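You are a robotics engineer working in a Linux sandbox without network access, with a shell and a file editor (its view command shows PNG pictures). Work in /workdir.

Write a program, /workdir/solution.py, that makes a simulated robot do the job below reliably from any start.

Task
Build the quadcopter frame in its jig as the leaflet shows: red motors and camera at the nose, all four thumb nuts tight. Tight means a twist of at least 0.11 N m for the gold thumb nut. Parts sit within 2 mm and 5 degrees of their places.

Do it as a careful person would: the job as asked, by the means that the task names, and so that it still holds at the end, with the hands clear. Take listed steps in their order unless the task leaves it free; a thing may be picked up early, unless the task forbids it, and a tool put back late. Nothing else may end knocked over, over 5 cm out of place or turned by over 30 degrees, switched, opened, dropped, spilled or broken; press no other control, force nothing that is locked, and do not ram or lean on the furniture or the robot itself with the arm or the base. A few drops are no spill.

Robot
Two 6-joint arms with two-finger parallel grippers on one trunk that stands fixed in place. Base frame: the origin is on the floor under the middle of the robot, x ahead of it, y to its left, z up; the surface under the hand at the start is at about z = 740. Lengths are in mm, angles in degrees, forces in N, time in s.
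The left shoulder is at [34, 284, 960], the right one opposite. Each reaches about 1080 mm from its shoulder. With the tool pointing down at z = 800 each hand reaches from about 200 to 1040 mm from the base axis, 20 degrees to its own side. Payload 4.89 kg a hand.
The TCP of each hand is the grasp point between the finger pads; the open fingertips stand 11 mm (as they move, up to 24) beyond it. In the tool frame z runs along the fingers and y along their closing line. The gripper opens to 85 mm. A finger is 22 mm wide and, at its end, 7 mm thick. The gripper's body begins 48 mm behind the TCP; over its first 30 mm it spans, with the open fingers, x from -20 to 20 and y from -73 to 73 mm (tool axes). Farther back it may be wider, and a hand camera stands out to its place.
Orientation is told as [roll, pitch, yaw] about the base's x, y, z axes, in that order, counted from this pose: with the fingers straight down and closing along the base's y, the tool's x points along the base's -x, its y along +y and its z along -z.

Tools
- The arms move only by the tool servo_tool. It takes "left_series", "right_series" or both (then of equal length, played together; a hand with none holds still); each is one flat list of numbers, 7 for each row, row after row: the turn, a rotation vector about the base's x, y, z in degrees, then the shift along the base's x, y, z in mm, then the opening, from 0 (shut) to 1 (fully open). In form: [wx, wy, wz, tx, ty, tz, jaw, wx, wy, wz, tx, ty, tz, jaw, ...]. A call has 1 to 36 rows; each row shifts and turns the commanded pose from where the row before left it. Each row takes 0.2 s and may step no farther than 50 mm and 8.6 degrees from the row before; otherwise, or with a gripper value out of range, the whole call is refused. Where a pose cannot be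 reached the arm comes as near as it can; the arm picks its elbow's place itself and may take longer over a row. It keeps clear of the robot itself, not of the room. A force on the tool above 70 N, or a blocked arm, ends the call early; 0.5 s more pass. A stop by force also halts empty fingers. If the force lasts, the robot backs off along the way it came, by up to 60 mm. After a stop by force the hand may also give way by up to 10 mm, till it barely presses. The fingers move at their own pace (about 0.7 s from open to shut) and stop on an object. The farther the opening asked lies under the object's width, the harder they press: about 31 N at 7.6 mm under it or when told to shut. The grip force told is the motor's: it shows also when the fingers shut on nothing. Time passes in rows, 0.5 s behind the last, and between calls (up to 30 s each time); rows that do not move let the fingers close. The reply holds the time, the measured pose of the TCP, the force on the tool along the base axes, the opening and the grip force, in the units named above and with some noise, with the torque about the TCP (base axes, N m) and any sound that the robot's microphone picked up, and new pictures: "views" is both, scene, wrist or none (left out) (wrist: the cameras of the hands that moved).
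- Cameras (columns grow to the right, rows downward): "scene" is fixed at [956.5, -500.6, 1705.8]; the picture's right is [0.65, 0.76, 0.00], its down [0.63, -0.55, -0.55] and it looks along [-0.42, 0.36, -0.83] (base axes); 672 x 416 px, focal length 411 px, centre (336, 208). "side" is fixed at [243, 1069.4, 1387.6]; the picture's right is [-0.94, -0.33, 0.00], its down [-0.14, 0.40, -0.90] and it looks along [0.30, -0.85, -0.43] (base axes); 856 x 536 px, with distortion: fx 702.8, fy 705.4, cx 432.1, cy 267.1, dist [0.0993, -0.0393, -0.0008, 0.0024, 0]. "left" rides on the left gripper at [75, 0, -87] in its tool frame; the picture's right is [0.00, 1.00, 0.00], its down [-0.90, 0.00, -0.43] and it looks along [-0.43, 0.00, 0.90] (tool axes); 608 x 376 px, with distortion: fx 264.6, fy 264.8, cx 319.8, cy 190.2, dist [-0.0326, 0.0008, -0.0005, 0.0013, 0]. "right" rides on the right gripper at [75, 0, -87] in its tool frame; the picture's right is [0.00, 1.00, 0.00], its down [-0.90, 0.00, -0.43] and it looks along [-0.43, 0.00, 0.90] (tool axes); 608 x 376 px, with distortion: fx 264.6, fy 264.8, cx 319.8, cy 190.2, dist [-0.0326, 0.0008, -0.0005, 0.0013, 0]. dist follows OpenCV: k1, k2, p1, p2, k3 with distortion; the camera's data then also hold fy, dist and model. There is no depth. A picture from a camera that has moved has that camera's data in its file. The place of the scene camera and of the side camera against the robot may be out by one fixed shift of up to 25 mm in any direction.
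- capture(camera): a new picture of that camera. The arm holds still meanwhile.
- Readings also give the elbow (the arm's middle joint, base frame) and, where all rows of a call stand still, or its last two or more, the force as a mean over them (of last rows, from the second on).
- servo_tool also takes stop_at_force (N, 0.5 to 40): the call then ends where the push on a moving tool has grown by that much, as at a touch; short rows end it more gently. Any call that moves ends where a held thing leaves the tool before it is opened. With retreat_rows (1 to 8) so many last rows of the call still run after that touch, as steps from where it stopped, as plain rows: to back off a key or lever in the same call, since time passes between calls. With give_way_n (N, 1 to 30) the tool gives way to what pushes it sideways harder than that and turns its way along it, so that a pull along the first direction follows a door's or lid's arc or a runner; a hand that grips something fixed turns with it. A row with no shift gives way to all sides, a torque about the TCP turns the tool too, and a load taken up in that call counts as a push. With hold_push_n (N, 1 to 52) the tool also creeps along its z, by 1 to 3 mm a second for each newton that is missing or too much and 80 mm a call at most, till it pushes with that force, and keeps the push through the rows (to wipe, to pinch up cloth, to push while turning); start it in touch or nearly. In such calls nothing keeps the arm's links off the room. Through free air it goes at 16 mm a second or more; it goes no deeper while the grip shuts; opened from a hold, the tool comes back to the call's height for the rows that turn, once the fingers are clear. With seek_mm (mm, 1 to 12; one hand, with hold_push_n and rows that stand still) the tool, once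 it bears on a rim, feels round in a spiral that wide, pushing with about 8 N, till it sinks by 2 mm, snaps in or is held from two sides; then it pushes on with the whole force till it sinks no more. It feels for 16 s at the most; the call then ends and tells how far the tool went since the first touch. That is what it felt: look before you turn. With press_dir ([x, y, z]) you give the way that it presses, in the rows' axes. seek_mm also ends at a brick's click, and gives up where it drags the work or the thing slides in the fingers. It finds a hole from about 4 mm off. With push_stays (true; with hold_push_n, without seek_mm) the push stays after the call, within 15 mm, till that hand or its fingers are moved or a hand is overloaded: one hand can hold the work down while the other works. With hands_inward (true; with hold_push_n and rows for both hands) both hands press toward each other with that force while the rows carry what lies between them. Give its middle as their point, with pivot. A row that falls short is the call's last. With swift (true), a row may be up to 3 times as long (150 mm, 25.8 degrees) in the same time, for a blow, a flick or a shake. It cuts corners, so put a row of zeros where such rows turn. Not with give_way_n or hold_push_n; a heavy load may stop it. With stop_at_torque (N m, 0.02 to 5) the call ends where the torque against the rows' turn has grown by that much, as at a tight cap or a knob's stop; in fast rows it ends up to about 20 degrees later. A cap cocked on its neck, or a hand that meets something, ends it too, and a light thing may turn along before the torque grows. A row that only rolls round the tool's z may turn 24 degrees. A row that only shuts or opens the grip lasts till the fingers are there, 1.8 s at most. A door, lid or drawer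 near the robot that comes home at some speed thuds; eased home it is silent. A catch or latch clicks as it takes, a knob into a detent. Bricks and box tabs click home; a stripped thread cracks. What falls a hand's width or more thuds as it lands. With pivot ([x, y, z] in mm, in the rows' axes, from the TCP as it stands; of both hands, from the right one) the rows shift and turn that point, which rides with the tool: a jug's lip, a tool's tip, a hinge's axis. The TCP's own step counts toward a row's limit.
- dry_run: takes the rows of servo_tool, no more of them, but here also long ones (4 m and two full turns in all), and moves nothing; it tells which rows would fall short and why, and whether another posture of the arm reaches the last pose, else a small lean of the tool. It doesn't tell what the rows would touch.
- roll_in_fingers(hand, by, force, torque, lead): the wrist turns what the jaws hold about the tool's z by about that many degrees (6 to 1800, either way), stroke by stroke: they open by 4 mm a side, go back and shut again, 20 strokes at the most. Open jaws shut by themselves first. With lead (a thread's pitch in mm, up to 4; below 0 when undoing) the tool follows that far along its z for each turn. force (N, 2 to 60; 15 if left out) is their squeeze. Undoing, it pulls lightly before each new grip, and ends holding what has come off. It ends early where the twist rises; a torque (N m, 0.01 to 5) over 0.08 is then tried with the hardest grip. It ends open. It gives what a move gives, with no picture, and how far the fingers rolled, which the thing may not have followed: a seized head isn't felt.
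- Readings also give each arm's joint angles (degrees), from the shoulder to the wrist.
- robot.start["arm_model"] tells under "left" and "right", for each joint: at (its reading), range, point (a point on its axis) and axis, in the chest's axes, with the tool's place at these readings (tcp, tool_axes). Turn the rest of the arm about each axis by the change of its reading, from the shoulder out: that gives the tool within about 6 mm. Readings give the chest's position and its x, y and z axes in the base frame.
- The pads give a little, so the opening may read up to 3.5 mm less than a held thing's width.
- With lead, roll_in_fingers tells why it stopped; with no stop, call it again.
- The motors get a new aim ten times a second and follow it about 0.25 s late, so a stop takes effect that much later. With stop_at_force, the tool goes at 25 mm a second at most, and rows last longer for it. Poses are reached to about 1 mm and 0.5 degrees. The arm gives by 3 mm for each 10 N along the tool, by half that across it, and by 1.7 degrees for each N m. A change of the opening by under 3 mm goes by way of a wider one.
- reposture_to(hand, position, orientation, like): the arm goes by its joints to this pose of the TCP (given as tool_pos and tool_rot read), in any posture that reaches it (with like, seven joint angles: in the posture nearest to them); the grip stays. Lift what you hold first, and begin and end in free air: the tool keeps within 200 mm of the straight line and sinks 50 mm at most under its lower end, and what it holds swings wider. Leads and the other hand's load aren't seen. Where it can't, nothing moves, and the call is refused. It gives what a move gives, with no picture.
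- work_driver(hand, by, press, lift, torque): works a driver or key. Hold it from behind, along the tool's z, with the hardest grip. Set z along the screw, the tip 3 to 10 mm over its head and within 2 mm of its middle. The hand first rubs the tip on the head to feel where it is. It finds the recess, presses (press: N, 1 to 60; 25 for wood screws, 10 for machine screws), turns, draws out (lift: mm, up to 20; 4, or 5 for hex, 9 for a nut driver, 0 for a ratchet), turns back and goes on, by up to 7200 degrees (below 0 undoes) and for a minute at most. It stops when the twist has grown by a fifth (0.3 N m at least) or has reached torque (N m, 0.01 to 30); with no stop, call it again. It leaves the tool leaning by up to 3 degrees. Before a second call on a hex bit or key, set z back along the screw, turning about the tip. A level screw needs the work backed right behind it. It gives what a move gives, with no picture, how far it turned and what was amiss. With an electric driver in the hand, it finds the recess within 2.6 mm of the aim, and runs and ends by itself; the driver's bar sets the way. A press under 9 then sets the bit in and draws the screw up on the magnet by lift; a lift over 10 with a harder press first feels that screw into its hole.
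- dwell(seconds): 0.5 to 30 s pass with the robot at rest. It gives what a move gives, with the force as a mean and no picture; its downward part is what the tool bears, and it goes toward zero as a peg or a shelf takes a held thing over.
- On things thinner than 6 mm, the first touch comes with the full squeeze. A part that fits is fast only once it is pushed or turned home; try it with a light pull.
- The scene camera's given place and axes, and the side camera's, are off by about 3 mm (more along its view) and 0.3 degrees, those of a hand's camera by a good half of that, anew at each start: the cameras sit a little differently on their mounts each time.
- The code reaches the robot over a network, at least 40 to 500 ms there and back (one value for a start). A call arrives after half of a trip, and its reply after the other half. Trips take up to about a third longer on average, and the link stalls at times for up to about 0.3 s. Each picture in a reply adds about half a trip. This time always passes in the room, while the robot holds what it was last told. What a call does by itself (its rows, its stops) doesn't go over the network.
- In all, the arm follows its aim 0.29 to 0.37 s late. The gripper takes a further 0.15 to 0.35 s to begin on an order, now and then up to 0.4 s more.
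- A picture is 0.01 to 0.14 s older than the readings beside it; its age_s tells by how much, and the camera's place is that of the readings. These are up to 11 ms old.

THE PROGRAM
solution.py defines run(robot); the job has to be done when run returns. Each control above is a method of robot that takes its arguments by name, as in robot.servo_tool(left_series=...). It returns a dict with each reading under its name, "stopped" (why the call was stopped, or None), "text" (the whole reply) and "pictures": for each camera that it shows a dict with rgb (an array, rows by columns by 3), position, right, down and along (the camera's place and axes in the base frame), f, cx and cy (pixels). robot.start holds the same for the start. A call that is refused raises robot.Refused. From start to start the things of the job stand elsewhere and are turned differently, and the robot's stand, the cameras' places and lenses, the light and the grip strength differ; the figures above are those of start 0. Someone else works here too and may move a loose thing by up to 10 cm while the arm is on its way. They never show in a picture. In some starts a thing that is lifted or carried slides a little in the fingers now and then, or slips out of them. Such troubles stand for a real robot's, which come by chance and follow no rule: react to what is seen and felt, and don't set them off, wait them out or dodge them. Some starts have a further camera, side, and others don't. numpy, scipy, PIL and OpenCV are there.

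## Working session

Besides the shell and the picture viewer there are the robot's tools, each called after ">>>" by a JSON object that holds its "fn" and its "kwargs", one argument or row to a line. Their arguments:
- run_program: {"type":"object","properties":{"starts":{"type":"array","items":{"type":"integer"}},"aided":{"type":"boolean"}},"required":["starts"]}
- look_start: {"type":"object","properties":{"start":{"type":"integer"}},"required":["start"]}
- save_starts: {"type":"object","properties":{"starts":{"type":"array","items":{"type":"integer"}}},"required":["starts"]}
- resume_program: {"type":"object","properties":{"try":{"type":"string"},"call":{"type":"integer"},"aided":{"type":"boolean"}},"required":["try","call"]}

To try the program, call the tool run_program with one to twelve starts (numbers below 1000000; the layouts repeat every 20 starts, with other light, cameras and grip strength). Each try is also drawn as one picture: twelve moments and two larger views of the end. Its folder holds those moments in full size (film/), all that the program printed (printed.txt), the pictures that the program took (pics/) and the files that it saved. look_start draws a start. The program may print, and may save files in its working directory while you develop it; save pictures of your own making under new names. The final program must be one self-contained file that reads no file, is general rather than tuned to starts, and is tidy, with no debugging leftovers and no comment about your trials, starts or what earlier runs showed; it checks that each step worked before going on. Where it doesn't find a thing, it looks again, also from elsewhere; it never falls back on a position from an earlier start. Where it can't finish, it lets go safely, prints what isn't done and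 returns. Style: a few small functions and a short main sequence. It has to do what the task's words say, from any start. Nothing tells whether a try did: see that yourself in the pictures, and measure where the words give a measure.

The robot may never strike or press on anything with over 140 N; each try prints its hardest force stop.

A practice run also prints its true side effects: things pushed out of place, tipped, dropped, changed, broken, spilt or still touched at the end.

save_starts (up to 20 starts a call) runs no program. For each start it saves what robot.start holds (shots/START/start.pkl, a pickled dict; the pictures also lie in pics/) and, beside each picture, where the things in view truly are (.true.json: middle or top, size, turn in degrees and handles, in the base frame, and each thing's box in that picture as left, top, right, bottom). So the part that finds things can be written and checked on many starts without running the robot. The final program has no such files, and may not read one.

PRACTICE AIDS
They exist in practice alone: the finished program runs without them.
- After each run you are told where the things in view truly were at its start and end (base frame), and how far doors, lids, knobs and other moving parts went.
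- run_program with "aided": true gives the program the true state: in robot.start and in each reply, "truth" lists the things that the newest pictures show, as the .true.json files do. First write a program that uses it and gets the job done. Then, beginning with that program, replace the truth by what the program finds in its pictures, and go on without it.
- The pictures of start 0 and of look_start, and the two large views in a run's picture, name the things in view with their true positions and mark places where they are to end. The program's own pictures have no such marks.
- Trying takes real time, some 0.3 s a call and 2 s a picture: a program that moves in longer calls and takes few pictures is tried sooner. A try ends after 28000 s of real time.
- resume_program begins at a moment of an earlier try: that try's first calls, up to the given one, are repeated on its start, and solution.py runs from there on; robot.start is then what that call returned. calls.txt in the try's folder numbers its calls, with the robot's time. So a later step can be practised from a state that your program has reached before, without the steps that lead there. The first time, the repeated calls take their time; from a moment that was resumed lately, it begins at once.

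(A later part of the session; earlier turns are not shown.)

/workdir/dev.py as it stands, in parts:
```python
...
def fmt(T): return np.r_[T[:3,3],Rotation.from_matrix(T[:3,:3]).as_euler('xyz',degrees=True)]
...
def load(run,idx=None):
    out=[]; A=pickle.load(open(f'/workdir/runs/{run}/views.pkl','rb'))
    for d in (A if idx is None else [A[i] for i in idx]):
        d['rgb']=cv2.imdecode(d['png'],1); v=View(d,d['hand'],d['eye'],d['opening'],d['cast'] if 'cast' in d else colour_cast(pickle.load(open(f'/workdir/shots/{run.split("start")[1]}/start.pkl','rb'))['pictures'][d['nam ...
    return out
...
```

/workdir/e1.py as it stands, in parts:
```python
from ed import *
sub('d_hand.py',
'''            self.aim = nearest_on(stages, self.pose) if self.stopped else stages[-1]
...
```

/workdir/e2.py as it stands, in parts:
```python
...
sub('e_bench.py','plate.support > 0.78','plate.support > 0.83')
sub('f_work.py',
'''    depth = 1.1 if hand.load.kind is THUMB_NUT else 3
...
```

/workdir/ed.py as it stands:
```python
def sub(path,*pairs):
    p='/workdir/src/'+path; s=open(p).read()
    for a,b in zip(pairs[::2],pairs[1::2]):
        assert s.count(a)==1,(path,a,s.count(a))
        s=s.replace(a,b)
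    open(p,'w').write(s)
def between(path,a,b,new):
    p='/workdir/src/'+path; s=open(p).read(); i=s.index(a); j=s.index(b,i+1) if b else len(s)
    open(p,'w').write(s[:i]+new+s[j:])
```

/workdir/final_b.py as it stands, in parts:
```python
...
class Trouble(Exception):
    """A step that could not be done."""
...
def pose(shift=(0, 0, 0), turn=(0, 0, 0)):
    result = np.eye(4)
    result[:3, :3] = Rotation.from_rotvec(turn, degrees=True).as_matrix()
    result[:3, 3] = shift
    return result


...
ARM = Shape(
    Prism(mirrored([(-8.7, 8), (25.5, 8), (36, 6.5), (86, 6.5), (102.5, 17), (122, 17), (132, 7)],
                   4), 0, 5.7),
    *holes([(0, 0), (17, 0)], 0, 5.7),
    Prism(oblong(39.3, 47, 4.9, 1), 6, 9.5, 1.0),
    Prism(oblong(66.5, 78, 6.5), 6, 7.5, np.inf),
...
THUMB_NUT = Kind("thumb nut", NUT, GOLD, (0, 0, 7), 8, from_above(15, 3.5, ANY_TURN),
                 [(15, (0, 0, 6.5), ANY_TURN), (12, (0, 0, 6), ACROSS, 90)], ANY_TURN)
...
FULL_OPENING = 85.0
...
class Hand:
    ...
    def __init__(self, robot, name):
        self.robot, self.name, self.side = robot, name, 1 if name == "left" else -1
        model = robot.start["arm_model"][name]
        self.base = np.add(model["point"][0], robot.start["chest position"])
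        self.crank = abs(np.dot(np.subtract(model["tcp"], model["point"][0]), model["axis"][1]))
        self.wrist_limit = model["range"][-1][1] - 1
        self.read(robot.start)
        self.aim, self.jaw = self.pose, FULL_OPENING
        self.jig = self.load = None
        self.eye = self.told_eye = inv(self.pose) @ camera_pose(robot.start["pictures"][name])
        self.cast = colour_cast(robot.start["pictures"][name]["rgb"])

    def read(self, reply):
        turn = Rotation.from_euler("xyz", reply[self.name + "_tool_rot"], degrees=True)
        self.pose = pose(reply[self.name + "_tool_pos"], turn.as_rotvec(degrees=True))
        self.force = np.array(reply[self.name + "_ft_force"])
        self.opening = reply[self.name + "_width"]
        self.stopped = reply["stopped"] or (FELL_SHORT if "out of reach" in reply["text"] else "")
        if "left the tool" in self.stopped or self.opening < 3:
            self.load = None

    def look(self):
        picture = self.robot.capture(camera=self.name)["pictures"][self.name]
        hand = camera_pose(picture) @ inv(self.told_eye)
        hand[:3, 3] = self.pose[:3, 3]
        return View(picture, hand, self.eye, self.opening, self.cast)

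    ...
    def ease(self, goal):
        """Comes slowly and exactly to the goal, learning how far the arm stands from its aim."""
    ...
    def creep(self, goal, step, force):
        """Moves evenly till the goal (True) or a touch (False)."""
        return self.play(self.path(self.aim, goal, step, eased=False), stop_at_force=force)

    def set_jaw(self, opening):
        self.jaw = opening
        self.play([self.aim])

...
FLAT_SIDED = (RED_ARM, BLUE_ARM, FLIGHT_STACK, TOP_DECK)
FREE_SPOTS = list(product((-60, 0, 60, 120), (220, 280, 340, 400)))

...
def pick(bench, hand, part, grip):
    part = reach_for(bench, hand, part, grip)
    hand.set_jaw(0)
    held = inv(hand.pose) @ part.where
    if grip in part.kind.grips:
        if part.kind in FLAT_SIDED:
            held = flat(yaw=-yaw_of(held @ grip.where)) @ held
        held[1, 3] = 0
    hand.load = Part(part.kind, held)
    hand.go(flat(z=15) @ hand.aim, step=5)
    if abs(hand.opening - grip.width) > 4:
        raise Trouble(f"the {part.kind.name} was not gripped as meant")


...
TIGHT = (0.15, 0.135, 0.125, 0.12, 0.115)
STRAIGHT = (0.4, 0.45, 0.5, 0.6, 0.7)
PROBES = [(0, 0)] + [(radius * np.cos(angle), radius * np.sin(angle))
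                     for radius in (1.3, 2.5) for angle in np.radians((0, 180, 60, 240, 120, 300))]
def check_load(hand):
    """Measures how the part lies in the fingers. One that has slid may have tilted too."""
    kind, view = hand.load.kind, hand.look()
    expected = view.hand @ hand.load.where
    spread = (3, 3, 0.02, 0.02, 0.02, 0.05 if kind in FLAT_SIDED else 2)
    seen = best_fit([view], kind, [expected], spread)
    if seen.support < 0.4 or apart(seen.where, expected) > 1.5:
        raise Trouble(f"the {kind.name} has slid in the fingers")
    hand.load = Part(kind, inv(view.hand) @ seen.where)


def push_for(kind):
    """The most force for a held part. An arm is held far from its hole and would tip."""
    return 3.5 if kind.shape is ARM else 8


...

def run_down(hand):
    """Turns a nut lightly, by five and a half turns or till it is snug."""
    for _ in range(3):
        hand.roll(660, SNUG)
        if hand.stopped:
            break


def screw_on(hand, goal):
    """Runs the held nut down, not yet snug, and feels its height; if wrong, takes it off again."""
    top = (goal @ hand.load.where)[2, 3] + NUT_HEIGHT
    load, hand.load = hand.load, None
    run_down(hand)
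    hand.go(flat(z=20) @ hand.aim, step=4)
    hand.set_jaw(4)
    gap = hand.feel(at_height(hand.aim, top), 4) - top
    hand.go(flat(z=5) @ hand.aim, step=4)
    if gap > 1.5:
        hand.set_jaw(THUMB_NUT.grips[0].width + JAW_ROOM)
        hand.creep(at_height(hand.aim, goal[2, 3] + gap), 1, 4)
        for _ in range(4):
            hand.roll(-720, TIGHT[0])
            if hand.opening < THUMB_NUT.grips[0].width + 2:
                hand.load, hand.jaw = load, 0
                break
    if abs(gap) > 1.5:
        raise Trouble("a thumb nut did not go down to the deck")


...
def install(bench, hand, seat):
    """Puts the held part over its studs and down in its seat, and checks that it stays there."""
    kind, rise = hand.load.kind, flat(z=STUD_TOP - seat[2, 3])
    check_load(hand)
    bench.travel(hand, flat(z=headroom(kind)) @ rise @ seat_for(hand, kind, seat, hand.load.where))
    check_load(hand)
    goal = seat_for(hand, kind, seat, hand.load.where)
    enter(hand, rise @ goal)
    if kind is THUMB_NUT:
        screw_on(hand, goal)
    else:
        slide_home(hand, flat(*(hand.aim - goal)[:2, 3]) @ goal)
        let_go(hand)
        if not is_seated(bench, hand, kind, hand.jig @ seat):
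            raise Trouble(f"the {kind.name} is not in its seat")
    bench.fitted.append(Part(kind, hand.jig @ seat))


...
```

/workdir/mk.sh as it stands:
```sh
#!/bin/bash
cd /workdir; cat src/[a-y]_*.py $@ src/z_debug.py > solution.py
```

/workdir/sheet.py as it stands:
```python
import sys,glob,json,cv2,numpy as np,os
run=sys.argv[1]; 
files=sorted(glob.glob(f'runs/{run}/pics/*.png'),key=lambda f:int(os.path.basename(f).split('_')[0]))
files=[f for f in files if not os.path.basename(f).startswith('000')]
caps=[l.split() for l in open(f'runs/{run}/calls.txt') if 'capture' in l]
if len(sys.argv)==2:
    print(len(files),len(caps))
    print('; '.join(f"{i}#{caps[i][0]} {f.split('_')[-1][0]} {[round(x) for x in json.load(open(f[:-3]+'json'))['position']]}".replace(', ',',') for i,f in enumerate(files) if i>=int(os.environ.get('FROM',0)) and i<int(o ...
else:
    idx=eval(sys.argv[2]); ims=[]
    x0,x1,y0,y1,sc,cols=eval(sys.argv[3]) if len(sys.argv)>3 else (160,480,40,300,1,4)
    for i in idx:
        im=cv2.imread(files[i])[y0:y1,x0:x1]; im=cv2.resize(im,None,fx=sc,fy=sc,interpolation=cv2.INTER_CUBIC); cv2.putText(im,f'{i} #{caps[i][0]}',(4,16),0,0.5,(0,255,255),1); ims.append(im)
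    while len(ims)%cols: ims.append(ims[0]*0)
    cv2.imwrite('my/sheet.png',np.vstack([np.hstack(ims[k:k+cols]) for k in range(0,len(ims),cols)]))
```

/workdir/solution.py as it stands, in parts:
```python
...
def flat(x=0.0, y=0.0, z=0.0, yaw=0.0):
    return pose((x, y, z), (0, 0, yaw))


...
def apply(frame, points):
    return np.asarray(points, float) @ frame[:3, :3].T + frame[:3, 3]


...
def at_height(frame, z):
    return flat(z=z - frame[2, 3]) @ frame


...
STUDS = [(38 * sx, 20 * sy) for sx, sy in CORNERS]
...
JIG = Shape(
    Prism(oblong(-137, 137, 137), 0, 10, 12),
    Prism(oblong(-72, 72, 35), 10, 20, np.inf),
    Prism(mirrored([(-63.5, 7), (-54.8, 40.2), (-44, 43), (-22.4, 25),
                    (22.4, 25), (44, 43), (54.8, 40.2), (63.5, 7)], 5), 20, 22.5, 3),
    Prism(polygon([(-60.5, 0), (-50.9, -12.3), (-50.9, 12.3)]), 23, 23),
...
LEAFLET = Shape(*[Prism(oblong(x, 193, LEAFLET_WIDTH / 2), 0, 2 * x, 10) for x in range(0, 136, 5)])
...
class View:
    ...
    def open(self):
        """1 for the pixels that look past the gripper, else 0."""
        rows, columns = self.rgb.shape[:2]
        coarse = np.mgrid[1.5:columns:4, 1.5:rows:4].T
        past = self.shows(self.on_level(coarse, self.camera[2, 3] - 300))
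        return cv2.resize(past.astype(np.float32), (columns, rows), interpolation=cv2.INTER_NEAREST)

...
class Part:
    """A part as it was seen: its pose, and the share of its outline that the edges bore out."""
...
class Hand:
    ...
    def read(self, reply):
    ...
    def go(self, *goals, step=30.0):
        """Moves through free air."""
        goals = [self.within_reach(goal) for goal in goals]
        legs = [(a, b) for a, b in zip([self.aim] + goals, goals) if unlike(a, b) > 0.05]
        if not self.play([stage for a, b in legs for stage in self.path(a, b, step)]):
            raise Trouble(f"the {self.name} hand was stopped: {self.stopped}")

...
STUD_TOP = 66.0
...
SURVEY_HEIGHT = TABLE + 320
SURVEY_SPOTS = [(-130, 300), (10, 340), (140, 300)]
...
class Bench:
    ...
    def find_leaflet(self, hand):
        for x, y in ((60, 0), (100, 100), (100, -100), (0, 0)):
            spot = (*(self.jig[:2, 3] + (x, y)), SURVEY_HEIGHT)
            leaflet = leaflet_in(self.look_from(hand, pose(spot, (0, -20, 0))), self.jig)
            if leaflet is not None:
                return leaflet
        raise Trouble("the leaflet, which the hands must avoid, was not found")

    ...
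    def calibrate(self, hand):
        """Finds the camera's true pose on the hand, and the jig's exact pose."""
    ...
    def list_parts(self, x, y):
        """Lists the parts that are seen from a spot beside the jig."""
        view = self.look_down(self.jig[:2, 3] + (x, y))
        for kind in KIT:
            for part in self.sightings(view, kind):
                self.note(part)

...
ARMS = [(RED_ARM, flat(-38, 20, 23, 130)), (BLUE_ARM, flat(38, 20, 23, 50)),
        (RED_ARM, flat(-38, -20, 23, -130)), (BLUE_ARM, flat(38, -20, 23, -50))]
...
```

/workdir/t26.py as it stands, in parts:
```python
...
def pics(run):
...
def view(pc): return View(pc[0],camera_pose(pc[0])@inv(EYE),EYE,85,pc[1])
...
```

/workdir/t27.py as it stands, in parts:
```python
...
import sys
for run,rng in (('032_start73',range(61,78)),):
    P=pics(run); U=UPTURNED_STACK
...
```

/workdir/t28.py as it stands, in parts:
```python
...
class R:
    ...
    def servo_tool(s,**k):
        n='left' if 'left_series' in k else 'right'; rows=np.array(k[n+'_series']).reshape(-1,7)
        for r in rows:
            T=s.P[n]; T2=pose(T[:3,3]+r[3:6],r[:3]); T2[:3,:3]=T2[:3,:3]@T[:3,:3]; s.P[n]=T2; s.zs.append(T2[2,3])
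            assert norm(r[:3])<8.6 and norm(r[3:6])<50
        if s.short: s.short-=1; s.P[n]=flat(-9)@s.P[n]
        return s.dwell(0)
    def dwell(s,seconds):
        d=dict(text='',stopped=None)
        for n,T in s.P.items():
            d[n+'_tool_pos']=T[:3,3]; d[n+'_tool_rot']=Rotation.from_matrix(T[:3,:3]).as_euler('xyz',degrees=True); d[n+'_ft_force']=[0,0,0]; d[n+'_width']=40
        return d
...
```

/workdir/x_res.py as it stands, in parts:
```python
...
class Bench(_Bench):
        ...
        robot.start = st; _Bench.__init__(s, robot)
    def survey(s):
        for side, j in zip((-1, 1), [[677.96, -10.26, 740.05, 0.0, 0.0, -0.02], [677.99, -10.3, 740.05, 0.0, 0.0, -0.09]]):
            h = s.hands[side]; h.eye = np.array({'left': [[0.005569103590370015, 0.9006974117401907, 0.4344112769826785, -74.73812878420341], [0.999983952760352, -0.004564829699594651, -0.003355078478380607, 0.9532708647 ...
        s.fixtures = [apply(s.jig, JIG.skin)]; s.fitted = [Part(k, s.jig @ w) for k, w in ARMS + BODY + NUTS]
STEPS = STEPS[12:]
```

View /workdir/my/sheet.png

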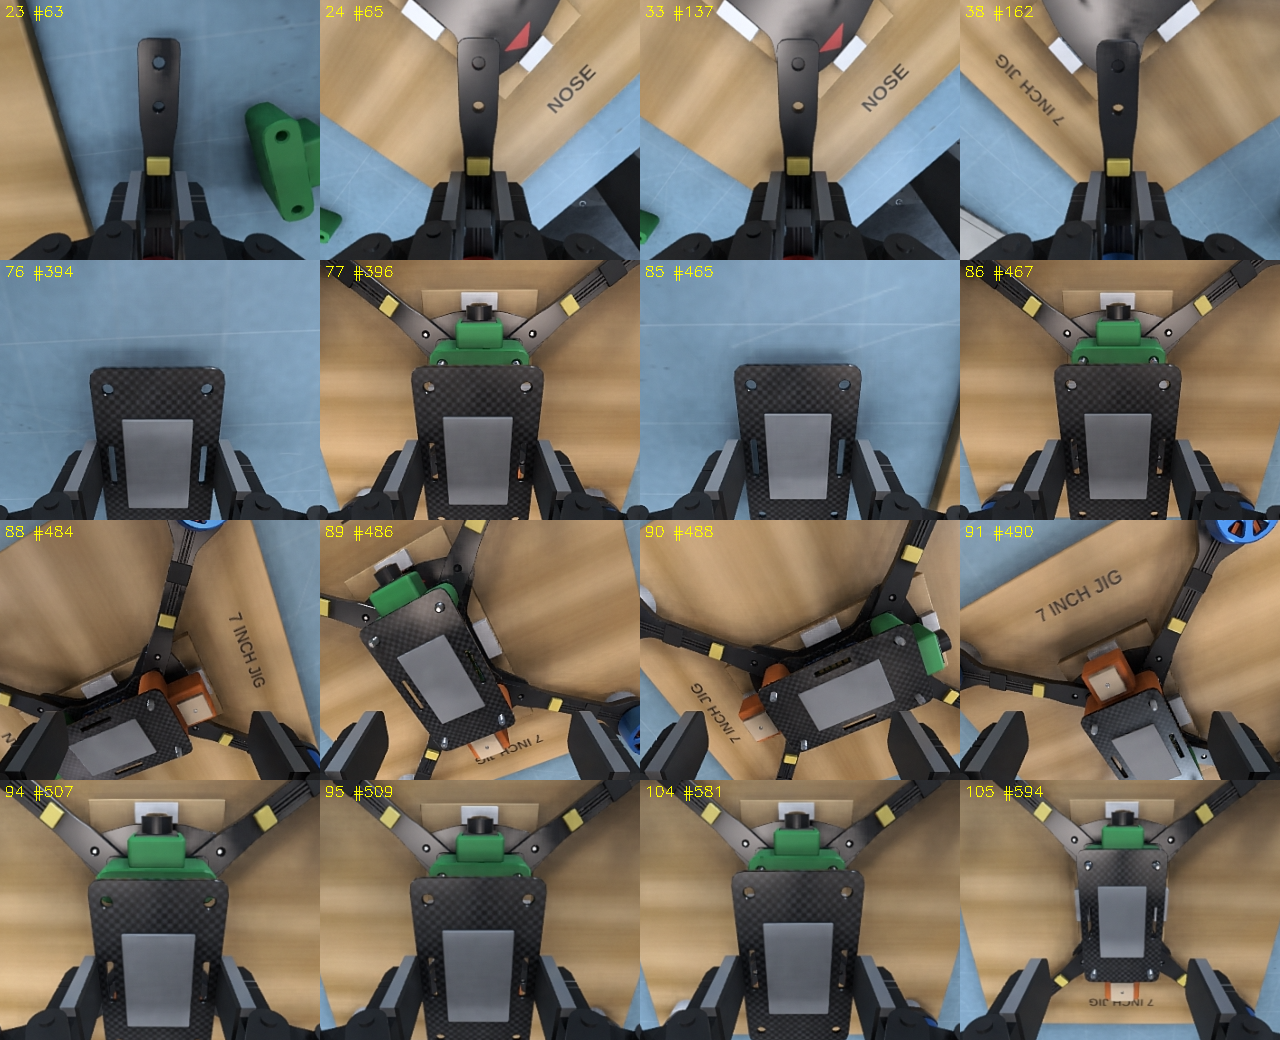

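```bash
cd /workdir && FROM=55 TO=63 python sheet.py 032_start73; sed -n 258,272p runs/032_start73/calls.txt | tr '\n' ';'; python - <<'EOF'
s=open('/workdir/x_res.py').read()
head=s[:s.index('    def survey(s):')]
open('/workdir/x_res2.py','w').write(head+'''    def survey(s):
        s.jig = flat(728, 40, 740)
        h = s.hands[1]; h.go(at_height(h.aim, SURVEY_HEIGHT)); h.cast = CAST
        s.leaflet = s.find_leaflet(h)
        s.calibrate(h); s.hands[-1].jig = s.jig
        for x, y in SURVEY_SPOTS:
            s.list_parts(x, y)
        studs = [(x, y, z) for x, y in STUDS for z in range(24, int(STUD_TOP) + 1, 6)]
        s.fixtures = [apply(s.jig, [*JIG.skin, *studs]), apply(s.leaflet, LEAFLET.skin)]
        s.fitted = [Part(k, s.jig @ w) for k, w in ARMS]
STEPS = STEPS[4:5]
'''.replace('CAST',repr(__import__('t26').pics('032_start73')[62][1])))
EOF
./mk.sh x_res2.py && tail -14 solution.py | cut -c1-150; cat src/z_debug.py
```

```text
78 78
55#229 r [579,-250,908]; 56#235 r [579,-251,858]; 57#239 r [578,-250,868]; 58#241 r [756,32,932]; 59#251 r [756,32,932]; 60#254 l [1010,348,924]; 61#269 l [571,325,1146]; 62#271 l [664,380,1145]
258 519.9 s servo_tool;259 522.0 s servo_tool;260 523.7 s servo_tool;261 525.9 s servo_tool;262 527.8 s servo_tool;263 538.7 s servo_tool;264 540.1 s servo_tool;265 542.0 s servo_tool;266 543.6 s servo_tool;267 545.1 s servo_tool;268 547.2 s servo_tool;269 547.3 s capture;270 549.2 s servo_tool;271 549.3 s capture;272 551.3 s servo_tool;_look=Hand.look
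def _spy_look(s,*a,**k):
    v=_look(s,*a,**k); v.index=len(_VIEWS)
    _VIEWS.append(dict(call=_N[0],name=s.name,cast=s.cast,hand=v.hand,eye=v.eye,opening=v.opening,f=v.focal[0],fy=v.focal[1],cx=v.centre[0],cy=v.centr
    log(f'  #{_N[0]} view {v.index}'); return v
Hand.look=_spy_look
_run=run
def run(robot):
    t=_tm.process_time()
    try: _run(_Spy(robot))
    except Exception: log(_tb.format_exc()); print(_tb.format_exc()[-900:])
    finally:
        log('cpu',_tm.process_time()-t)
        open('log.txt','w').write('\n'.join(_LOG)+'\n'); _pk.dump(_VIEWS,open('views.pkl','wb'))


import pickle as _pk, time as _tm, traceback as _tb
np.set_printoptions(precision=2,suppress=True,linewidth=200)
_LOG=[]; _VIEWS=[]; _N=[0]
def fmt(T): return np.r_[T[:3,3],Rotation.from_matrix(T[:3,:3]).as_euler('xyz',degrees=True)]
def log(*a): _LOG.append(' '.join(str(x) for x in a))
class _Spy:
    def __init__(s,r): s._r=r; s.start=r.start; s.Refused=r.Refused; s.truth=r.start.get('truth')
    def __getattr__(s,k):
        f=getattr(s._r,k)
        def g(**kw):
            r=f(**kw); _N[0]+=1
            if r.get('truth'): s.truth=r['truth']
            if k!='capture':
                h='left' if ('left_series' in kw or kw.get('hand')=='left') else 'right'
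                ser=kw.get(h+'_series'); o={a:b for a,b in kw.items() if 'series' not in a}
                known=('stopped','text','t','pictures','truth','chest position','chest axes')
                ex={a:b for a,b in r.items() if a not in known and not a.startswith(('left_','right_','left joints','right joints'))}
                d=np.array(ser).reshape(-1,7) if ser else None
                log(f"  #{_N[0]} {r['t']} {h[0]} {k[:5]}",'' if d is None else f"n{len(d)} d{d[:,3:6].sum(0)} j{d[-1,6]*85:.0f}",o or '','->',r[h+'_tool_pos'],r[h+'_tool_rot'],'F',r[h+'_ft_force'],'M',r[h+'_wrist_torque'],'w',r[h+'_width'],r[h+'_grasp_force'],(r['stopped'] or '')[:90],{a:b for a,b in ex.items() if not a.startswith('stopped')} or '')
            return r
        return g
_look=Hand.look
def _spy_look(s,*a,**k):
    v=_look(s,*a,**k); v.index=len(_VIEWS)
    _VIEWS.append(dict(call=_N[0],name=s.name,cast=s.cast,hand=v.hand,eye=v.eye,opening=v.opening,f=v.focal[0],fy=v.focal[1],cx=v.centre[0],cy=v.centre[1],dist=v.dist,png=cv2.imencode('.png',v.rgb)[1],truth=s.robot.truth))
    log(f'  #{_N[0]} view {v.index}'); return v
Hand.look=_spy_look
_run=run
def run(robot):
    t=_tm.process_time()
    try: _run(_Spy(robot))
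    except Exception: log(_tb.format_exc()); print(_tb.format_exc()[-900:])
    finally:
        log('cpu',_tm.process_time()-t)
        open('log.txt','w').write('\n'.join(_LOG)+'\n'); _pk.dump(_VIEWS,open('views.pkl','wb'))
```

```bash
cd /workdir && sed -i 's/^        s.fitted = \[Part(k, s.jig @ w) for k, w in ARMS\]$/&; s.loose = [p for p in s.loose if not (p.kind is TOP_DECK and p.where[1, 3] > 0)]/' x_res2.py && tail -3 x_res2.py && ./mk.sh x_res2.py
```

```text
        s.fixtures = [apply(s.jig, [*JIG.skin, *studs]), apply(s.leaflet, LEAFLET.skin)]
        s.fitted = [Part(k, s.jig @ w) for k, w in ARMS]; s.loose = [p for p in s.loose if not (p.kind is TOP_DECK and p.where[1, 3] > 0)]
STEPS = STEPS[4:5]
```

>>> {"fn": "resume_program", "kwargs": {
  "try": "032_start73",
  "call": 268
}}

```text
start 73: the program ran to its end; ended at 800 s after 127 calls; force stops 0; side effects: none; picture: runs/034_start73/film.png
truly, at the start (base frame, mm): red motor arm middle [838.0, 356.0, 760.0], turned -14.0 degrees; red motor arm middle [880.0, -77.0, 760.0], turned -100.0 degrees; blue motor arm middle [573.0, -330.0, 760.0], turned -94.0 degrees; blue motor arm middle [648.0, 325.0, 760.0], turned 169.0 degrees; flight stack plate middle [984.0, 363.0, 751.0], turned -120.0 degrees; green camera mount middle [654.0, 510.0, 753.0], turned -124.0 degrees; orange tail mount middle [805.0, -356.0, 753.0], turned 150.0 degrees; top deck middle [744.0, -255.0, 756.0], turned -86.0 degrees; gold thumb nut middle [690.0, 420.0, 746.0], turned -104.0 degrees; gold thumb nut middle [760.0, 249.0, 746.0], turned 136.0 degrees; gold thumb nut middle [896.0, -248.0, 746.0], turned 30.0 degrees; gold thumb nut middle [932.0, -261.0, 746.0], turned 126.0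 degrees; bottom plate middle [728.0, 40.0, 783.0], turned -90.0 degrees; plate rest middle [744.0, -255.0, 747.0], turned -86.0 degrees
truly, at the end (base frame, mm): red motor arm middle [651.0, 108.0, 783.0], turned 129.0 degrees; red motor arm middle [650.0, -28.0, 783.0], turned -130.0 degrees; blue motor arm middle [806.0, -27.0, 783.0], turned -50.0 degrees; blue motor arm middle [806.0, 108.0, 783.0], turned 50.0 degrees; flight stack plate middle [728.0, 40.0, 780.0], turned 90.0 degrees; green camera mount middle [654.0, 510.0, 753.0], turned -124.0 degrees; orange tail mount middle [805.0, -356.0, 753.0], turned 150.0 degrees; top deck middle [744.0, -255.0, 756.0], turned -86.0 degrees; gold thumb nut middle [690.0, 420.0, 746.0], turned -104.0 degrees; gold thumb nut middle [760.0, 249.0, 746.0], turned 136.0 degrees; gold thumb nut middle [896.0, -248.0, 746.0], turned 30.0 degrees; gold thumb nut middle [932.0, -261.0, 746.0], turned 126.0 degrees
A part fell: the left hand was stopped: stopped in row 15 (left hand): the held thing left the tool; the commanded pose is now the measured one.
The frame is built and its four thumb nuts are tight.
```

```bash
cd /workdir && cp final_b.py solution.py && d=$(ls -d runs/034*) && echo $d && grep -v '^  #' $d/log.txt | cut -c1-230
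```

```text
runs/034_start73
CAL [727.99  40.03 740.     0.     0.    -0.06] [-0.71  0.43  2.4  -0.06  0.32  0.23] [np.float64(0.76), np.float64(0.75), np.float64(0.78), np.float64(0.79), np.float64(0.76), np.float64(0.69)]
LOOSE 7 ['red  0.83', 'red  0.84', 'came 0.91', 'thum 1.00', 'blue 0.71', 'blue 0.85', 'thum 1.00']
STRAY flight stack [ 609.78  291.99  762.54 -179.9    -0.09   40.31] 0.47
STRAY flight stack [ 609.84  291.77  762.59 -179.54   -0.19   40.18] 0.45
STRAY flight stack [ 613.11  288.1   762.41 -179.6     0.08   39.89] 0.99
GRIP flight stack left [ 613.11  288.1   762.41 -179.6     0.08   39.89] [-45.45   0.    -7.45 180.    45.    -0.  ] 54 lean 45 room 14.5
SEEN [-0.32  0.12 -0.   -0.    0.01  0.  ] 0.95
SET DOWN [667.99 260.03 827.14   0.    60.   -90.  ] part tilt 75
STRAY flight stack [ 537.43  219.69  740.47   -0.19    0.   -147.98] 0.83
GRIP flight stack left [ 537.43  219.69  740.      0.      0.   -147.98] [  0.     0.    27.37   0.     0.   180.  ] 40 lean 0 room 23.5
SEEN [-0.33  0.24 -0.   -0.   -0.    0.05] 0.86
SEEN [-0.34 -0.22 -0.    0.    0.   -0.18] 0.79
HELD [-0.03 -0.06 -0.   -0.   -0.    0.01] 0.77
HELD [-0.64  0.02  0.01 -0.    0.    0.  ] 0.86
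ENTER [0 0] [ 0.6   0.38 -4.9 ] [-0.8 -0.9 -1. ]
HOME [0 0] [ 0.8   0.18 -0.1 ] [-0.1  0.7  6.1]
PLACED flight stack 1 [ 0.73  0.72 -0.    0.   -0.    0.79] 0.72
cpu 13.527185437
```

```bash
cd /workdir && awk '/^LOOSE/{p=1} p{print} /^SET DOWN/{n=1} n&&n++>3{exit}' runs/034_start73/log.txt | grep -v 'view' | sed 's/ F \[.*M \[[^]]*\]//' | cut -c1-200
```

```text
LOOSE 7 ['red  0.83', 'red  0.84', 'came 0.91', 'thum 1.00', 'blue 0.71', 'blue 0.85', 'thum 1.00']
  #27 592.0 l servo n15 d[-467.99  129.97    0.  ] j85  -> [402.1, 469.2, 1061.8] [-0.1, -0.1, -0.2] w 85.2 0.0  
  #28 594.2 r servo n3 d[0.  0.  1.9] j85  -> [400.3, -468.5, 1059.5] [-0.1, 0.1, 0.0] w 84.8 0.1  
  #29 597.1 r servo n11 d[287.4  208.73   0.  ] j85  -> [684.9, -257.3, 1062.8] [-0.2, 0.1, 0.1] w 84.8 0.0  
  #31 599.0 r servo n4 d[ 50.3 -40.    0. ] j85  -> [736.3, -300.4, 1061.6] [0.1, 0.1, 0.1] w 84.8 0.1  
  #33 601.6 r servo n6 d[-140.   40.    0.] j85  -> [597.0, -259.9, 1060.4] [0.1, -0.1, 0.0] w 84.8 0.1  
  #35 604.5 r servo n9 d[270.   0.   0.] j85  -> [865.9, -259.8, 1060.2] [0.1, -0.1, 0.1] w 84.8 0.0  
  #37 607.1 r servo n7 d[-70. 150.   0.] j85  -> [798.2, -109.4, 1059.5] [0.0, -0.2, 0.1] w 84.8 0.2  
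  #39 610.3 r servo n11 d[-150. -320.    0.] j85  -> [648.3, -431.9, 1059.7] [0.0, -0.2, -0.1] w 84.8 0.1  
  #41 613.7 r servo n11 d[-90. 320.   0.] j85  -> [556.6, -109.5, 1059.7] [0.1, 0.0, -0.1] w 84.8 0.2  
  #43 617.1 r servo n12 d[-157.99 -360.03    0.  ] j85  -> [400.9, -469.5, 1065.2] [0.4, 0.1, 0.1] w 84.8 0.1  
  #44 623.5 l servo n28 d[ 228.81 -157.47 -212.  ] j85  -> [630.0, 312.6, 846.6] [-0.1, -0.2, -133.9] w 85.2 0.1  
  #46 627.0 l servo n13 d[-35.35  -0.56   0.  ] j85  -> [595.1, 311.8, 848.2] [0.2, -0.3, -44.4] w 85.2 0.1  
  #48 630.6 l servo n13 d[  0.56 -35.35   0.  ] j85  -> [596.2, 276.4, 847.3] [0.1, -0.2, 45.9] w 85.2 0.1  
  #50 634.1 l servo n13 d[35.35  0.56  0.  ] j85  -> [631.1, 277.1, 847.5] [-0.1, -0.4, 135.9] w 85.2 0.1  
STRAY flight stack [ 609.78  291.99  762.54 -179.9    -0.09   40.31] 0.47
  #52 640.9 l servo n28 d[-229.37  192.83  212.  ] j85  -> [403.6, 470.0, 1058.3] [0.0, -0.2, 0.1] w 85.2 0.0  
  #53 644.6 r servo n15 d[506.    79.61   0.  ] j85  -> [908.9, -391.0, 1060.3] [0.0, 0.0, 0.0] w 84.8 0.0  
  #55 648.4 r servo n14 d[-238.01  370.42    0.  ] j85  -> [668.0, -17.0, 1059.1] [-0.1, -0.2, 0.0] w 84.8 0.1  
  #57 652.6 r servo n16 d[-267.99 -450.03    0.  ] j85  -> [400.9, -470.1, 1059.8] [0.1, 0.2, 0.0] w 84.8 0.1  
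  #58 659.0 l servo n28 d[ 227.74 -158.28 -212.  ] j85  -> [630.5, 312.4, 848.3] [-0.1, -0.1, -134.2] w 85.2 0.0  
  #60 662.5 l servo n13 d[-35.35  -0.52   0.  ] j85  -> [595.7, 311.2, 847.9] [0.0, -0.3, -44.3] w 85.2 0.0  
  #62 666.1 l servo n13 d[  0.52 -35.35   0.  ] j85  -> [595.1, 276.5, 847.0] [0.0, -0.5, 46.0] w 85.2 0.0  
  #64 669.6 l servo n13 d[35.35  0.52  0.  ] j85  -> [630.9, 276.0, 848.3] [0.0, -0.4, 135.6] w 85.2 0.1  
STRAY flight stack [ 609.84  291.77  762.59 -179.54   -0.19   40.18] 0.45
  #66 672.5 l servo n8 d[  0.   0. 212.] j85  -> [629.3, 276.7, 1059.6] [-0.1, -0.4, 135.5] w 85.2 0.0  
  #67 677.0 l servo n19 d[  39.74 -176.33    0.  ] j85  -> [670.3, 99.4, 1059.6] [0.2, -0.2, -0.1] w 85.2 0.1  
  #69 683.5 l servo n27 d[ -37.6  206.4 -212. ] j85  -> [631.9, 306.7, 848.2] [-0.1, -0.2, -134.8] w 85.2 0.2  
  #71 687.0 l servo n13 d[-35.35  -0.19   0.  ] j85  -> [597.8, 304.8, 847.0] [0.1, -0.2, -44.8] w 85.2 0.1  
  #73 690.5 l servo n13 d[  0.19 -35.35   0.  ] j85  -> [598.1, 270.7, 847.9] [0.1, -0.2, 45.1] w 85.2 0.0  
  #75 694.0 l servo n13 d[35.35  0.19  0.  ] j85  -> [631.9, 269.9, 846.9] [-0.1, -0.3, 135.3] w 85.2 0.0  
STRAY flight stack [ 613.11  288.1   762.41 -179.6     0.08   39.89] 0.99
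GRIP flight stack left [ 613.11  288.1   762.41 -179.6     0.08   39.89] [-45.45   0.    -7.45 180.    45.    -0.  ] 54 lean 45 room 14.5
  #77 699.0 l servo n19 d[-81.94 -37.28 -39.14] j65  -> [549.5, 232.2, 810.5] [0.7, -44.9, 39.2] w 65.2 0.1  
SEEN [-0.32  0.12 -0.   -0.    0.01  0.  ] 0.95
  #79 701.1 l servo n6 d[ 10.06   8.39 -13.45] j65  -> [560.2, 240.5, 795.0] [0.7, -44.9, 39.2] w 65.2 0.1  
  #80 702.6 l servo n4 d[ 1.8   1.52 -2.36] j65 {'stop_at_force': 6} -> [562.1, 242.5, 793.1] [0.7, -44.9, 39.2] w 65.2 0.0  
  #81 704.1 l servo n4 d[ 1.12  2.04 -2.38] j65 {'stop_at_force': 6} -> [562.9, 244.9, 789.9] [0.7, -44.9, 39.2] w 65.2 0.2  
  #82 705.7 l servo n4 d[ 1.15  1.96 -2.02] j65 {'stop_at_force': 6} -> [564.8, 246.4, 788.2] [0.7, -44.9, 39.2] w 65.2 0.0  
  #83 707.8 l servo n7 d[ 11.     9.75 -14.81] j65 {'stop_at_force': 5} -> [575.9, 256.6, 773.6] [0.7, -44.9, 39.2] w 65.2 0.0  
  #84 709.7 l servo n6 d[ 2.69  2.28 -3.54] j65 {'stop_at_force': 4} -> [578.5, 258.4, 770.5] [0.1, -45.1, 40.1] w 65.2 0.0  
  #85 711.7 l servo n1 d[0. 0. 0.] j0  -> [578.5, 258.4, 770.6] [0.1, -45.1, 40.2] w 53.9 37.4  
  #86 713.6 l servo n6 d[ 0.  0. 15.] j0  -> [578.4, 258.2, 785.1] [0.1, -45.1, 40.2] w 53.9 36.9  
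SET DOWN [667.99 260.03 827.14   0.    60.   -90.  ] part tilt 75
  #87 718.9 l servo n36 d[89.89  1.4  97.91] j0  -> [586.2, 258.2, 928.4] [15.1, -43.5, 23.6] w 0.1 28.2 stopped in row 15 (left hand): the held thing left the tool; the commanded pose is now the {'he
  #88 720.3 l servo n1 d[0. 0. 0.] j10  -> [586.4, 258.3, 928.1] [14.7, -43.6, 24.1] w 10.2 0.1  
  #89 722.0 l servo n5 d[-6.02 -6.03  8.45] j10  -> [578.9, 252.5, 936.6] [14.7, -43.7, 24.1] w 10.2 0.0  
```

```bash
cd /workdir && cmp solution.py runs/033_start76/solution.py && echo same && wc -l solution.py && grep -nE 'log\(|open\(|pickle|truth|imwrite|TODO|start [0-9]' solution.py; python - <<'EOF'
import ast,collections
t=ast.parse(open('/workdir/solution.py').read())
st=collections.Counter(); ld=collections.Counter()
for n in ast.walk(t):
    if isinstance(n,ast.Name): (st if isinstance(n.ctx,ast.Store) else ld)[n.id]+=1
    elif isinstance(n,ast.Attribute): (st if isinstance(n.ctx,ast.Store) else ld)['.'+n.attr]+=1
    elif isinstance(n,(ast.FunctionDef,ast.ClassDef)): st['def '+n.name]+=1
print([k for k in st if not (ld[k] or (k.startswith('def ') and (ld[k[4:]] or ld['.'+k[4:]])))])
EOF
grep -n '#' solution.py | grep -v -- '-----'; grep -n '\.force' solution.py
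```

```text
same
1503 solution.py
268:    red, green, blue = np.moveaxis(np.log(cv2.GaussianBlur(rgb + 6.0, (0, 0), 0.7)), -1, 0)
327:    def open(self):
['def __init__', 'hole', 'CELLS_PER_MM', 'hues', 'most', 'overlap', 'mark_radius', 'pinches', '_', '.force']
193:# The jig's frame lies on the table under its middle, with x toward the tail.
232:# The leaflet leans back from the middle of its front edge; it is taken as a solid wedge.
1458:# Turning the nuts turns the frame within its play, and an arm that is still loose stays behind.
722:        self.force = np.array(reply[self.name + "_ft_force"])
```

```bash
cd /workdir && cat > solution.py <<'EOF'
def run(robot):
    print(robot.start["text"][:1500])
    print(robot.dwell(seconds=1)["text"][:900])
    robot.capture(camera="right")
EOF
python - <<'EOF'
from t26 import *
P=pics('033_start81')
for i in (77,85,86,104): print(i, fmt(view(P[i]).hand))
EOF
```

```text
77 [677.56 -60.   849.54  -0.03  -0.11  -0.12]
85 [ 618.52 -278.68  775.64    0.19    0.12    0.03]
86 [677.85 -59.17 857.92   0.42   0.3   -0.01]
104 [679.   -58.55 858.5    0.17   0.46   0.  ]
```

>>> {"fn": "resume_program", "kwargs": {
  "try": "033_start81",
  "call": 474
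}}

```text
start 81: the program ran to its end; ended at 1080 s after 2 calls; force stops 0; side effects: air deck is still touched; picture: runs/035_start81/film.png
truly, at the start (base frame, mm): red motor arm middle [676.0, 121.0, 760.0], turned -8.0 degrees; red motor arm middle [743.0, -360.0, 760.0], turned -2.0 degrees; blue motor arm middle [698.0, -259.0, 760.0], turned -7.0 degrees; blue motor arm middle [582.0, 306.0, 760.0], turned -79.0 degrees; flight stack plate middle [695.0, 406.0, 751.0], turned -96.0 degrees; green camera mount middle [665.0, 191.0, 753.0], turned -166.0 degrees; orange tail mount middle [547.0, -513.0, 753.0], turned -65.0 degrees; top deck middle [711.0, -433.0, 756.0], turned -92.0 degrees; gold thumb nut middle [834.0, 342.0, 746.0], turned 114.0 degrees; gold thumb nut middle [733.0, 256.0, 746.0], turned -127.0 degrees; gold thumb nut middle [906.0, -218.0, 746.0], turned 126.0 degrees; gold thumb nut middle [854.0, -327.0, 746.0], turned 134.0 degrees; bottom plate middle [678.0, -60.0, 783.0], turned -90.0 degrees; plate rest middle [711.0, -433.0, 747.0], turned -92.0 degrees
truly, at the end (base frame, mm): red motor arm middle [602.0, 11.0, 786.0], turned 130.0 degrees; red motor arm middle [600.0, -121.0, 805.0], turned -131.0 degrees; blue motor arm middle [756.0, -121.0, 804.0], turned -50.0 degrees; blue motor arm middle [755.0, 11.0, 786.0], turned 50.0 degrees; flight stack plate middle [679.0, -55.0, 789.0], turned -90.0 degrees; green camera mount middle [630.0, -54.0, 793.0], turned -90.0 degrees; orange tail mount middle [728.0, -54.0, 793.0], turned -90.0 degrees; top deck middle [679.0, -50.0, 808.0], turned -90.0 degrees; gold thumb nut middle [834.0, 342.0, 746.0], turned 114.0 degrees; gold thumb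 nut middle [733.0, 256.0, 746.0], turned -127.0 degrees; gold thumb nut middle [906.0, -218.0, 746.0], turned 126.0 degrees; gold thumb nut middle [854.0, -327.0, 746.0], turned 134.0 degrees; bottom plate middle [678.0, -54.0, 791.0], turned -90.0 degrees; leaflet middle [1008.0, 58.0, 873.0], turned -82.0 degrees; plate rest middle [712.0, -433.0, 747.0], turned -92.0 degrees
t: 1077.2
left_tool_pos: [399.9, 468.1, 1059.4]
left_tool_rot: [0.0, 0.1, 0.0]
left_ft_force: [-0.9, 0.2, -0.2]
left_wrist_torque: [0.01, 0.0, 0.03]
left_width: 64.5
left_grasp_force: 0.0
left_joint angles: [-31.1, -23.8, 0.0, 120.8, 96.8, 90.0, -31.1]
left_elbow: [-85.7, 327.8, 1350.6]
right_tool_pos: [678.0, -68.7, 835.3]
right_tool_rot: [-1.0, -0.3, -0.3]
right_ft_force: [-4.0, -23.0, 18.0]
right_wrist_torque: [-0.34, 0.07, 0.13]
right_width: 14.1
right_grasp_force: 30.1
right_joint angles: [19.1, 39.4, 0.0, 83.2, 122.6, 91.1, 19.5]
right_elbow: [310.1, -323.6, 1285.9]
right joints allow a turn about the tool's z of: [150.0, -190.0]
chest position: [-0.4, -0.2, 959.9]
chest axes: [[1.0, 0.0, 0.0005], [0.0, 1.0, 0.0005], [-0.0005, -0.0005, 1.0]]
t: 1079.1
left_tool_pos: [399.9, 468.1, 1059.4]
left_tool_rot: [0.0, 0.1, 0.0]
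left_ft_force: [0.3, -0.6, 0.4]
left_mean force: [0.01, -0.22, 0.01]
left_wrist_torque: [-0.01, -0.01, -0.01]
left_width: 64.5
left_grasp_force: 0.1
left_joint angles: [-31.1, -23.8, 0.0, 120.8, 96.8, 90.0, -31.1]
left_elbow: [-85.7, 327.8, 1350.6]
right_tool_pos: [678.0, -68.5, 835.7]
right_tool_rot: [-1.0, -0.3, -0.3]
right_ft_force: [-4.8, -22.5, 17.4]
right_mean force: [-4.66, -22.65, 18.52]
right_wrist_torque: [-0.3, 0.2, 0.03]
right_width: 13.2
right_grasp_force: 30.1
right_joint angles: [19.2, 39.4, 0.0, 83.2, 122.6, 91.0, 19.5]
right_elbow: [313.8, -325.5, 1290.4]
chest position: [-0.5, -0.2, 959.9]
chest axes: [[1.0, 0.0, 0.0005], [0.0, 1.0, 0.0005], [-0.0005, -0.0005, 1.0]]
```

```bash
cd /workdir && cp final_b.py solution.py && cat runs/035*/printed.txt | cut -c1-400 | head -60
```

```text
t: 1077.2
left_tool_pos: [399.9, 468.1, 1059.4]
left_tool_rot: [0.0, 0.1, 0.0]
left_ft_force: [-0.9, 0.2, -0.2]
left_wrist_torque: [0.01, 0.0, 0.03]
left_width: 64.5
left_grasp_force: 0.0
left_joint angles: [-31.1, -23.8, 0.0, 120.8, 96.8, 90.0, -31.1]
left_elbow: [-85.7, 327.8, 1350.6]
right_tool_pos: [678.0, -68.7, 835.3]
right_tool_rot: [-1.0, -0.3, -0.3]
right_ft_force: [-4.0, -23.0, 18.0]
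right_wrist_torque: [-0.34, 0.07, 0.13]
right_width: 14.1
right_grasp_force: 30.1
right_joint angles: [19.1, 39.4, 0.0, 83.2, 122.6, 91.1, 19.5]
right_elbow: [310.1, -323.6, 1285.9]
right joints allow a turn about the tool's z of: [150.0, -190.0]
chest position: [-0.4, -0.2, 959.9]
chest axes: [[1.0, 0.0, 0.0005], [0.0, 1.0, 0.0005], [-0.0005, -0.0005, 1.0]]
t: 1079.1
left_tool_pos: [399.9, 468.1, 1059.4]
left_tool_rot: [0.0, 0.1, 0.0]
left_ft_force: [0.3, -0.6, 0.4]
left_mean force: [0.01, -0.22, 0.01]
left_wrist_torque: [-0.01, -0.01, -0.01]
left_width: 64.5
left_grasp_force: 0.1
left_joint angles: [-31.1, -23.8, 0.0, 120.8, 96.8, 90.0, -31.1]
left_elbow: [-85.7, 327.8, 1350.6]
right_tool_pos: [678.0, -68.5, 835.7]
right_tool_rot: [-1.0, -0.3, -0.3]
right_ft_force: [-4.8, -22.5, 17.4]
right_mean force: [-4.66, -22.65, 18.52]
right_wrist_torque: [-0.3, 0.2, 0.03]
right_width: 13.2
right_grasp_force: 30.1
right_joint angles: [19.2, 39.4, 0.0, 83.2, 122.6, 91.0, 19.5]
right_elbow: [313.8, -325.5, 1290.4]
chest position: [-0.5, -0.2, 959.9]
chest axes: [[1.0, 0.0, 0.0005], [0.0, 1.0, 0.0005], [-0.0005, -0.0005, 1.0]]
```

```bash
cd /workdir && cp -r src src_v8 && cat > e3.py <<'EOF'
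from ed import *
sub('d_hand.py',
'''        self.force = np.array(reply[self.name + "_ft_force"])
''','',
'''        self.read(robot.start)
        self.aim, self.jaw = self.pose, FULL_OPENING
        self.jig = self.load = None
''','''        self.jaw, self.jig, self.load = FULL_OPENING, None, None
        self.read(robot.start)
        self.aim = self.pose
''',
'''self.stopped or self.opening < 3:
            self.load = None
''','''self.stopped or self.opening < self.jaw + 3:
            self.load = None

    def held(self):
        """The load, for work that can't go on without it."""
        if self.load is None:
            raise Trouble(f"the part has left the {self.name} hand")
        return self.load
''')
sub('f_work.py',
'''FREE_SPOTS =''','''# The fingers are asked to close this far under a part's width, so they stop soon if it gets away.
SQUEEZE = 15.0
FREE_SPOTS =''',
'''    hand.set_jaw(0)
    held =''','''    hand.set_jaw(max(grip.width - SQUEEZE, 0))
    held =''',
'kind, view = hand.load.kind, hand.look()','kind, view = hand.held().kind, hand.look()',
'top = (goal @ hand.load.where)[2, 3]','top = (goal @ hand.held().where)[2, 3]',
'kind, rise = hand.load.kind, flat','kind, rise = hand.held().kind, flat',
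'(0.4, 0.45, 0.5, 0.6, 0.7)','(0.4, 0.5, 0.6, 0.75, 0.9)')
between('f_work.py','def push_for(kind):','def run_down(hand):',
'''def push(hand, goal, step):
    """Moves the held part till it meets something. An arm, held far from its hole, tips easily."""
    hand.creep(goal, step, 3.5 if hand.held().kind.shape is ARM else 8)


def enter(hand, above):
    """Feels the held part onto the studs' tips; `above` is the hand's pose as it reaches them."""
    kind = hand.held().kind
    hand.go(at_height(hand.aim, above[2, 3] + 12), step=6)
    for probe in PROBES[:1] + PROBES:
        aim = flat(*probe) @ above
        hand.ease(flat(z=2) @ aim)
        push(hand, flat(z=-4.5) @ aim, 0.6)
        log("ENTER", np.array(probe), (hand.pose - above)[:3, 3])
        if hand.held() and hand.pose[2, 3] < above[2, 3] - (1.1 if kind is THUMB_NUT else 3):
            return
        hand.go(at_height(hand.aim, above[2, 3] + 3), step=2)
    raise Trouble(f"the {kind.name} did not go onto the studs")


def slide_home(hand, goal):
    """Slides the held part down the studs, and feels around where it catches.

    An arm has to pass a pin as well. The other parts may hang a little low in the fingers.
    """
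    kind = hand.held().kind
    for probe in PROBES[:7]:
        aim = flat(*0.75 * np.array(probe)) @ goal
        if any(probe):
            hand.ease(at_height(aim, hand.aim[2, 3] - 1))
        if hand.aim[2, 3] > goal[2, 3] + 9:
            push(hand, flat(z=8) @ aim, 2)
        if hand.aim[2, 3] < goal[2, 3] + 9:
            push(hand, flat(z=-2) @ aim, 0.8)
        log("HOME", np.array(probe), (hand.pose - goal)[:3, 3])
        if hand.pose[2, 3] < goal[2, 3] + (3.5 if any(probe) and kind.shape is not ARM else 1.3):
            return
        hand.go(flat(z=3) @ hand.aim, step=1.5)
    hand.go(at_height(goal, hand.aim[2, 3]), flat(z=50) @ goal, step=3)
    raise Trouble(f"the {kind.name} did not slide down to its seat")


''')
EOF
python e3.py && ./mkfinal.sh && awk 'length>100' solution.py; diff final_b.py solution.py; python t28.py; grep -n 'load\.' solution.py
```

```text
712a713
>         self.jaw, self.jig, self.load = FULL_OPENING, None, None
714,715c715
<         self.aim, self.jaw = self.pose, FULL_OPENING
<         self.jig = self.load = None
---
>         self.aim = self.pose
722d721
<         self.force = np.array(reply[self.name + "_ft_force"])
725c724
<         if "left the tool" in self.stopped or self.opening < 3:
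---
>         if "left the tool" in self.stopped or self.opening < self.jaw + 3:
727a727,732
>     def held(self):
>         """The load, for work that can't go on without it."""
>         if self.load is None:
>             raise Trouble(f"the part has left the {self.name} hand")
>         return self.load
> 
1133a1139,1140
> # The fingers are asked to close this far under a part's width, so they stop soon if it gets away.
> SQUEEZE = 15.0
1216c1223
<     hand.set_jaw(0)
---
>     hand.set_jaw(max(grip.width - SQUEEZE, 0))
1269c1276
< STRAIGHT = (0.4, 0.45, 0.5, 0.6, 0.7)
---
> STRAIGHT = (0.4, 0.5, 0.6, 0.75, 0.9)
1276c1283
<     kind, view = hand.load.kind, hand.look()
---
>     kind, view = hand.held().kind, hand.look()
1285,1287c1292,1294
< def push_for(kind):
<     """The most force for a held part. An arm is held far from its hole and would tip."""
<     return 3.5 if kind.shape is ARM else 8
---
> def push(hand, goal, step):
>     """Moves the held part till it meets something. An arm, held far from its hole, tips easily."""
>     hand.creep(goal, step, 3.5 if hand.held().kind.shape is ARM else 8)
1292c1299
<     depth = 1.1 if hand.load.kind is THUMB_NUT else 3
---
>     kind = hand.held().kind
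1297,1298c1304,1305
<         hand.creep(flat(z=-4.5) @ aim, 0.6, push_for(hand.load.kind))
<         if hand.pose[2, 3] < above[2, 3] - depth:
---
>         push(hand, flat(z=-4.5) @ aim, 0.6)
>         if hand.held() and hand.pose[2, 3] < above[2, 3] - (1.1 if kind is THUMB_NUT else 3):
1301c1308
<     raise Trouble(f"the {hand.load.kind.name} did not go onto the studs")
---
>     raise Trouble(f"the {kind.name} did not go onto the studs")
1305c1312,1316
<     """Slides the held part down the studs, and feels around where it catches on a pin."""
---
>     """Slides the held part down the studs, and feels around where it catches.
> 
>     An arm has to pass a pin as well. The other parts may hang a little low in the fingers.
>     """
>     kind = hand.held().kind
1311c1322
<             hand.creep(flat(z=8) @ aim, 2, push_for(hand.load.kind))
---
>             push(hand, flat(z=8) @ aim, 2)
1313,1314c1324,1325
<             hand.creep(flat(z=-2) @ aim, 0.8, push_for(hand.load.kind))
<         if hand.pose[2, 3] < goal[2, 3] + 1.3:
---
>             push(hand, flat(z=-2) @ aim, 0.8)
>         if hand.pose[2, 3] < goal[2, 3] + (3.5 if any(probe) and kind.shape is not ARM else 1.3):
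1318c1329
<     raise Trouble(f"the {hand.load.kind.name} did not slide down to its seat")
---
>     raise Trouble(f"the {kind.name} did not slide down to its seat")
1331c1342
<     top = (goal @ hand.load.where)[2, 3] + NUT_HEIGHT
---
>     top = (goal @ hand.held().where)[2, 3] + NUT_HEIGHT
1365c1376
<     kind, rise = hand.load.kind, flat(z=STUD_TOP - seat[2, 3])
---
>     kind, rise = hand.held().kind, flat(z=STUD_TOP - seat[2, 3])
red motor arm 861.4 861.4
flight stack 863.4 863.4
camera mount 866.9 866.9
tail mount 866.9 866.9
top deck 856.4 849.9
thumb nut 848.0 845.8
[700. 150. 800.] right
[ 400.  470. 1060.]
787:        return -min(min(apply(stage, self.load.points())[:, 2].min(),
894:            z = max(z, self.jig[2, 3] + STUD_TOP + headroom(hand.load.kind) + hand.overhang(goal))
1152:    angle = np.degrees(np.arctan2(-load.where[0, 2], load.where[2, 2]))
1154:    return at_height(lean, -min(apply(lean, load.points())[:, 2].min(), lowest_point(lean, width)))
1244:    rest, points = resting(hand.load, hand.opening), hand.load.points()[::7]
1284:    expected = view.hand @ hand.load.where
1378:    bench.travel(hand, flat(z=headroom(kind)) @ rise @ seat_for(hand, kind, seat, hand.load.where))
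1380:    goal = seat_for(hand, kind, seat, hand.load.where)
```

```bash
cd /workdir && cp solution.py final_c.py && cat > solution.py <<'EOF'
def run(robot):
    def row(z, jaw, n=1):
        r = robot.servo_tool(right_series=[0, 0, 0, 0, 0, z / n, jaw / 85] * n)
        print(jaw, r["right_tool_pos"], r["right_width"], r["right_grasp_force"], r["stopped"])
        return r
    row(0, 70); r = row(0, 70, 4)
    row(812 - r["right_tool_pos"][2], 70, 6)
    row(0, 39); row(0, 39, 3); row(0, 65); row(0, 0); row(0, 0, 3); row(0, 70)
EOF
```

```text
(no output)
```

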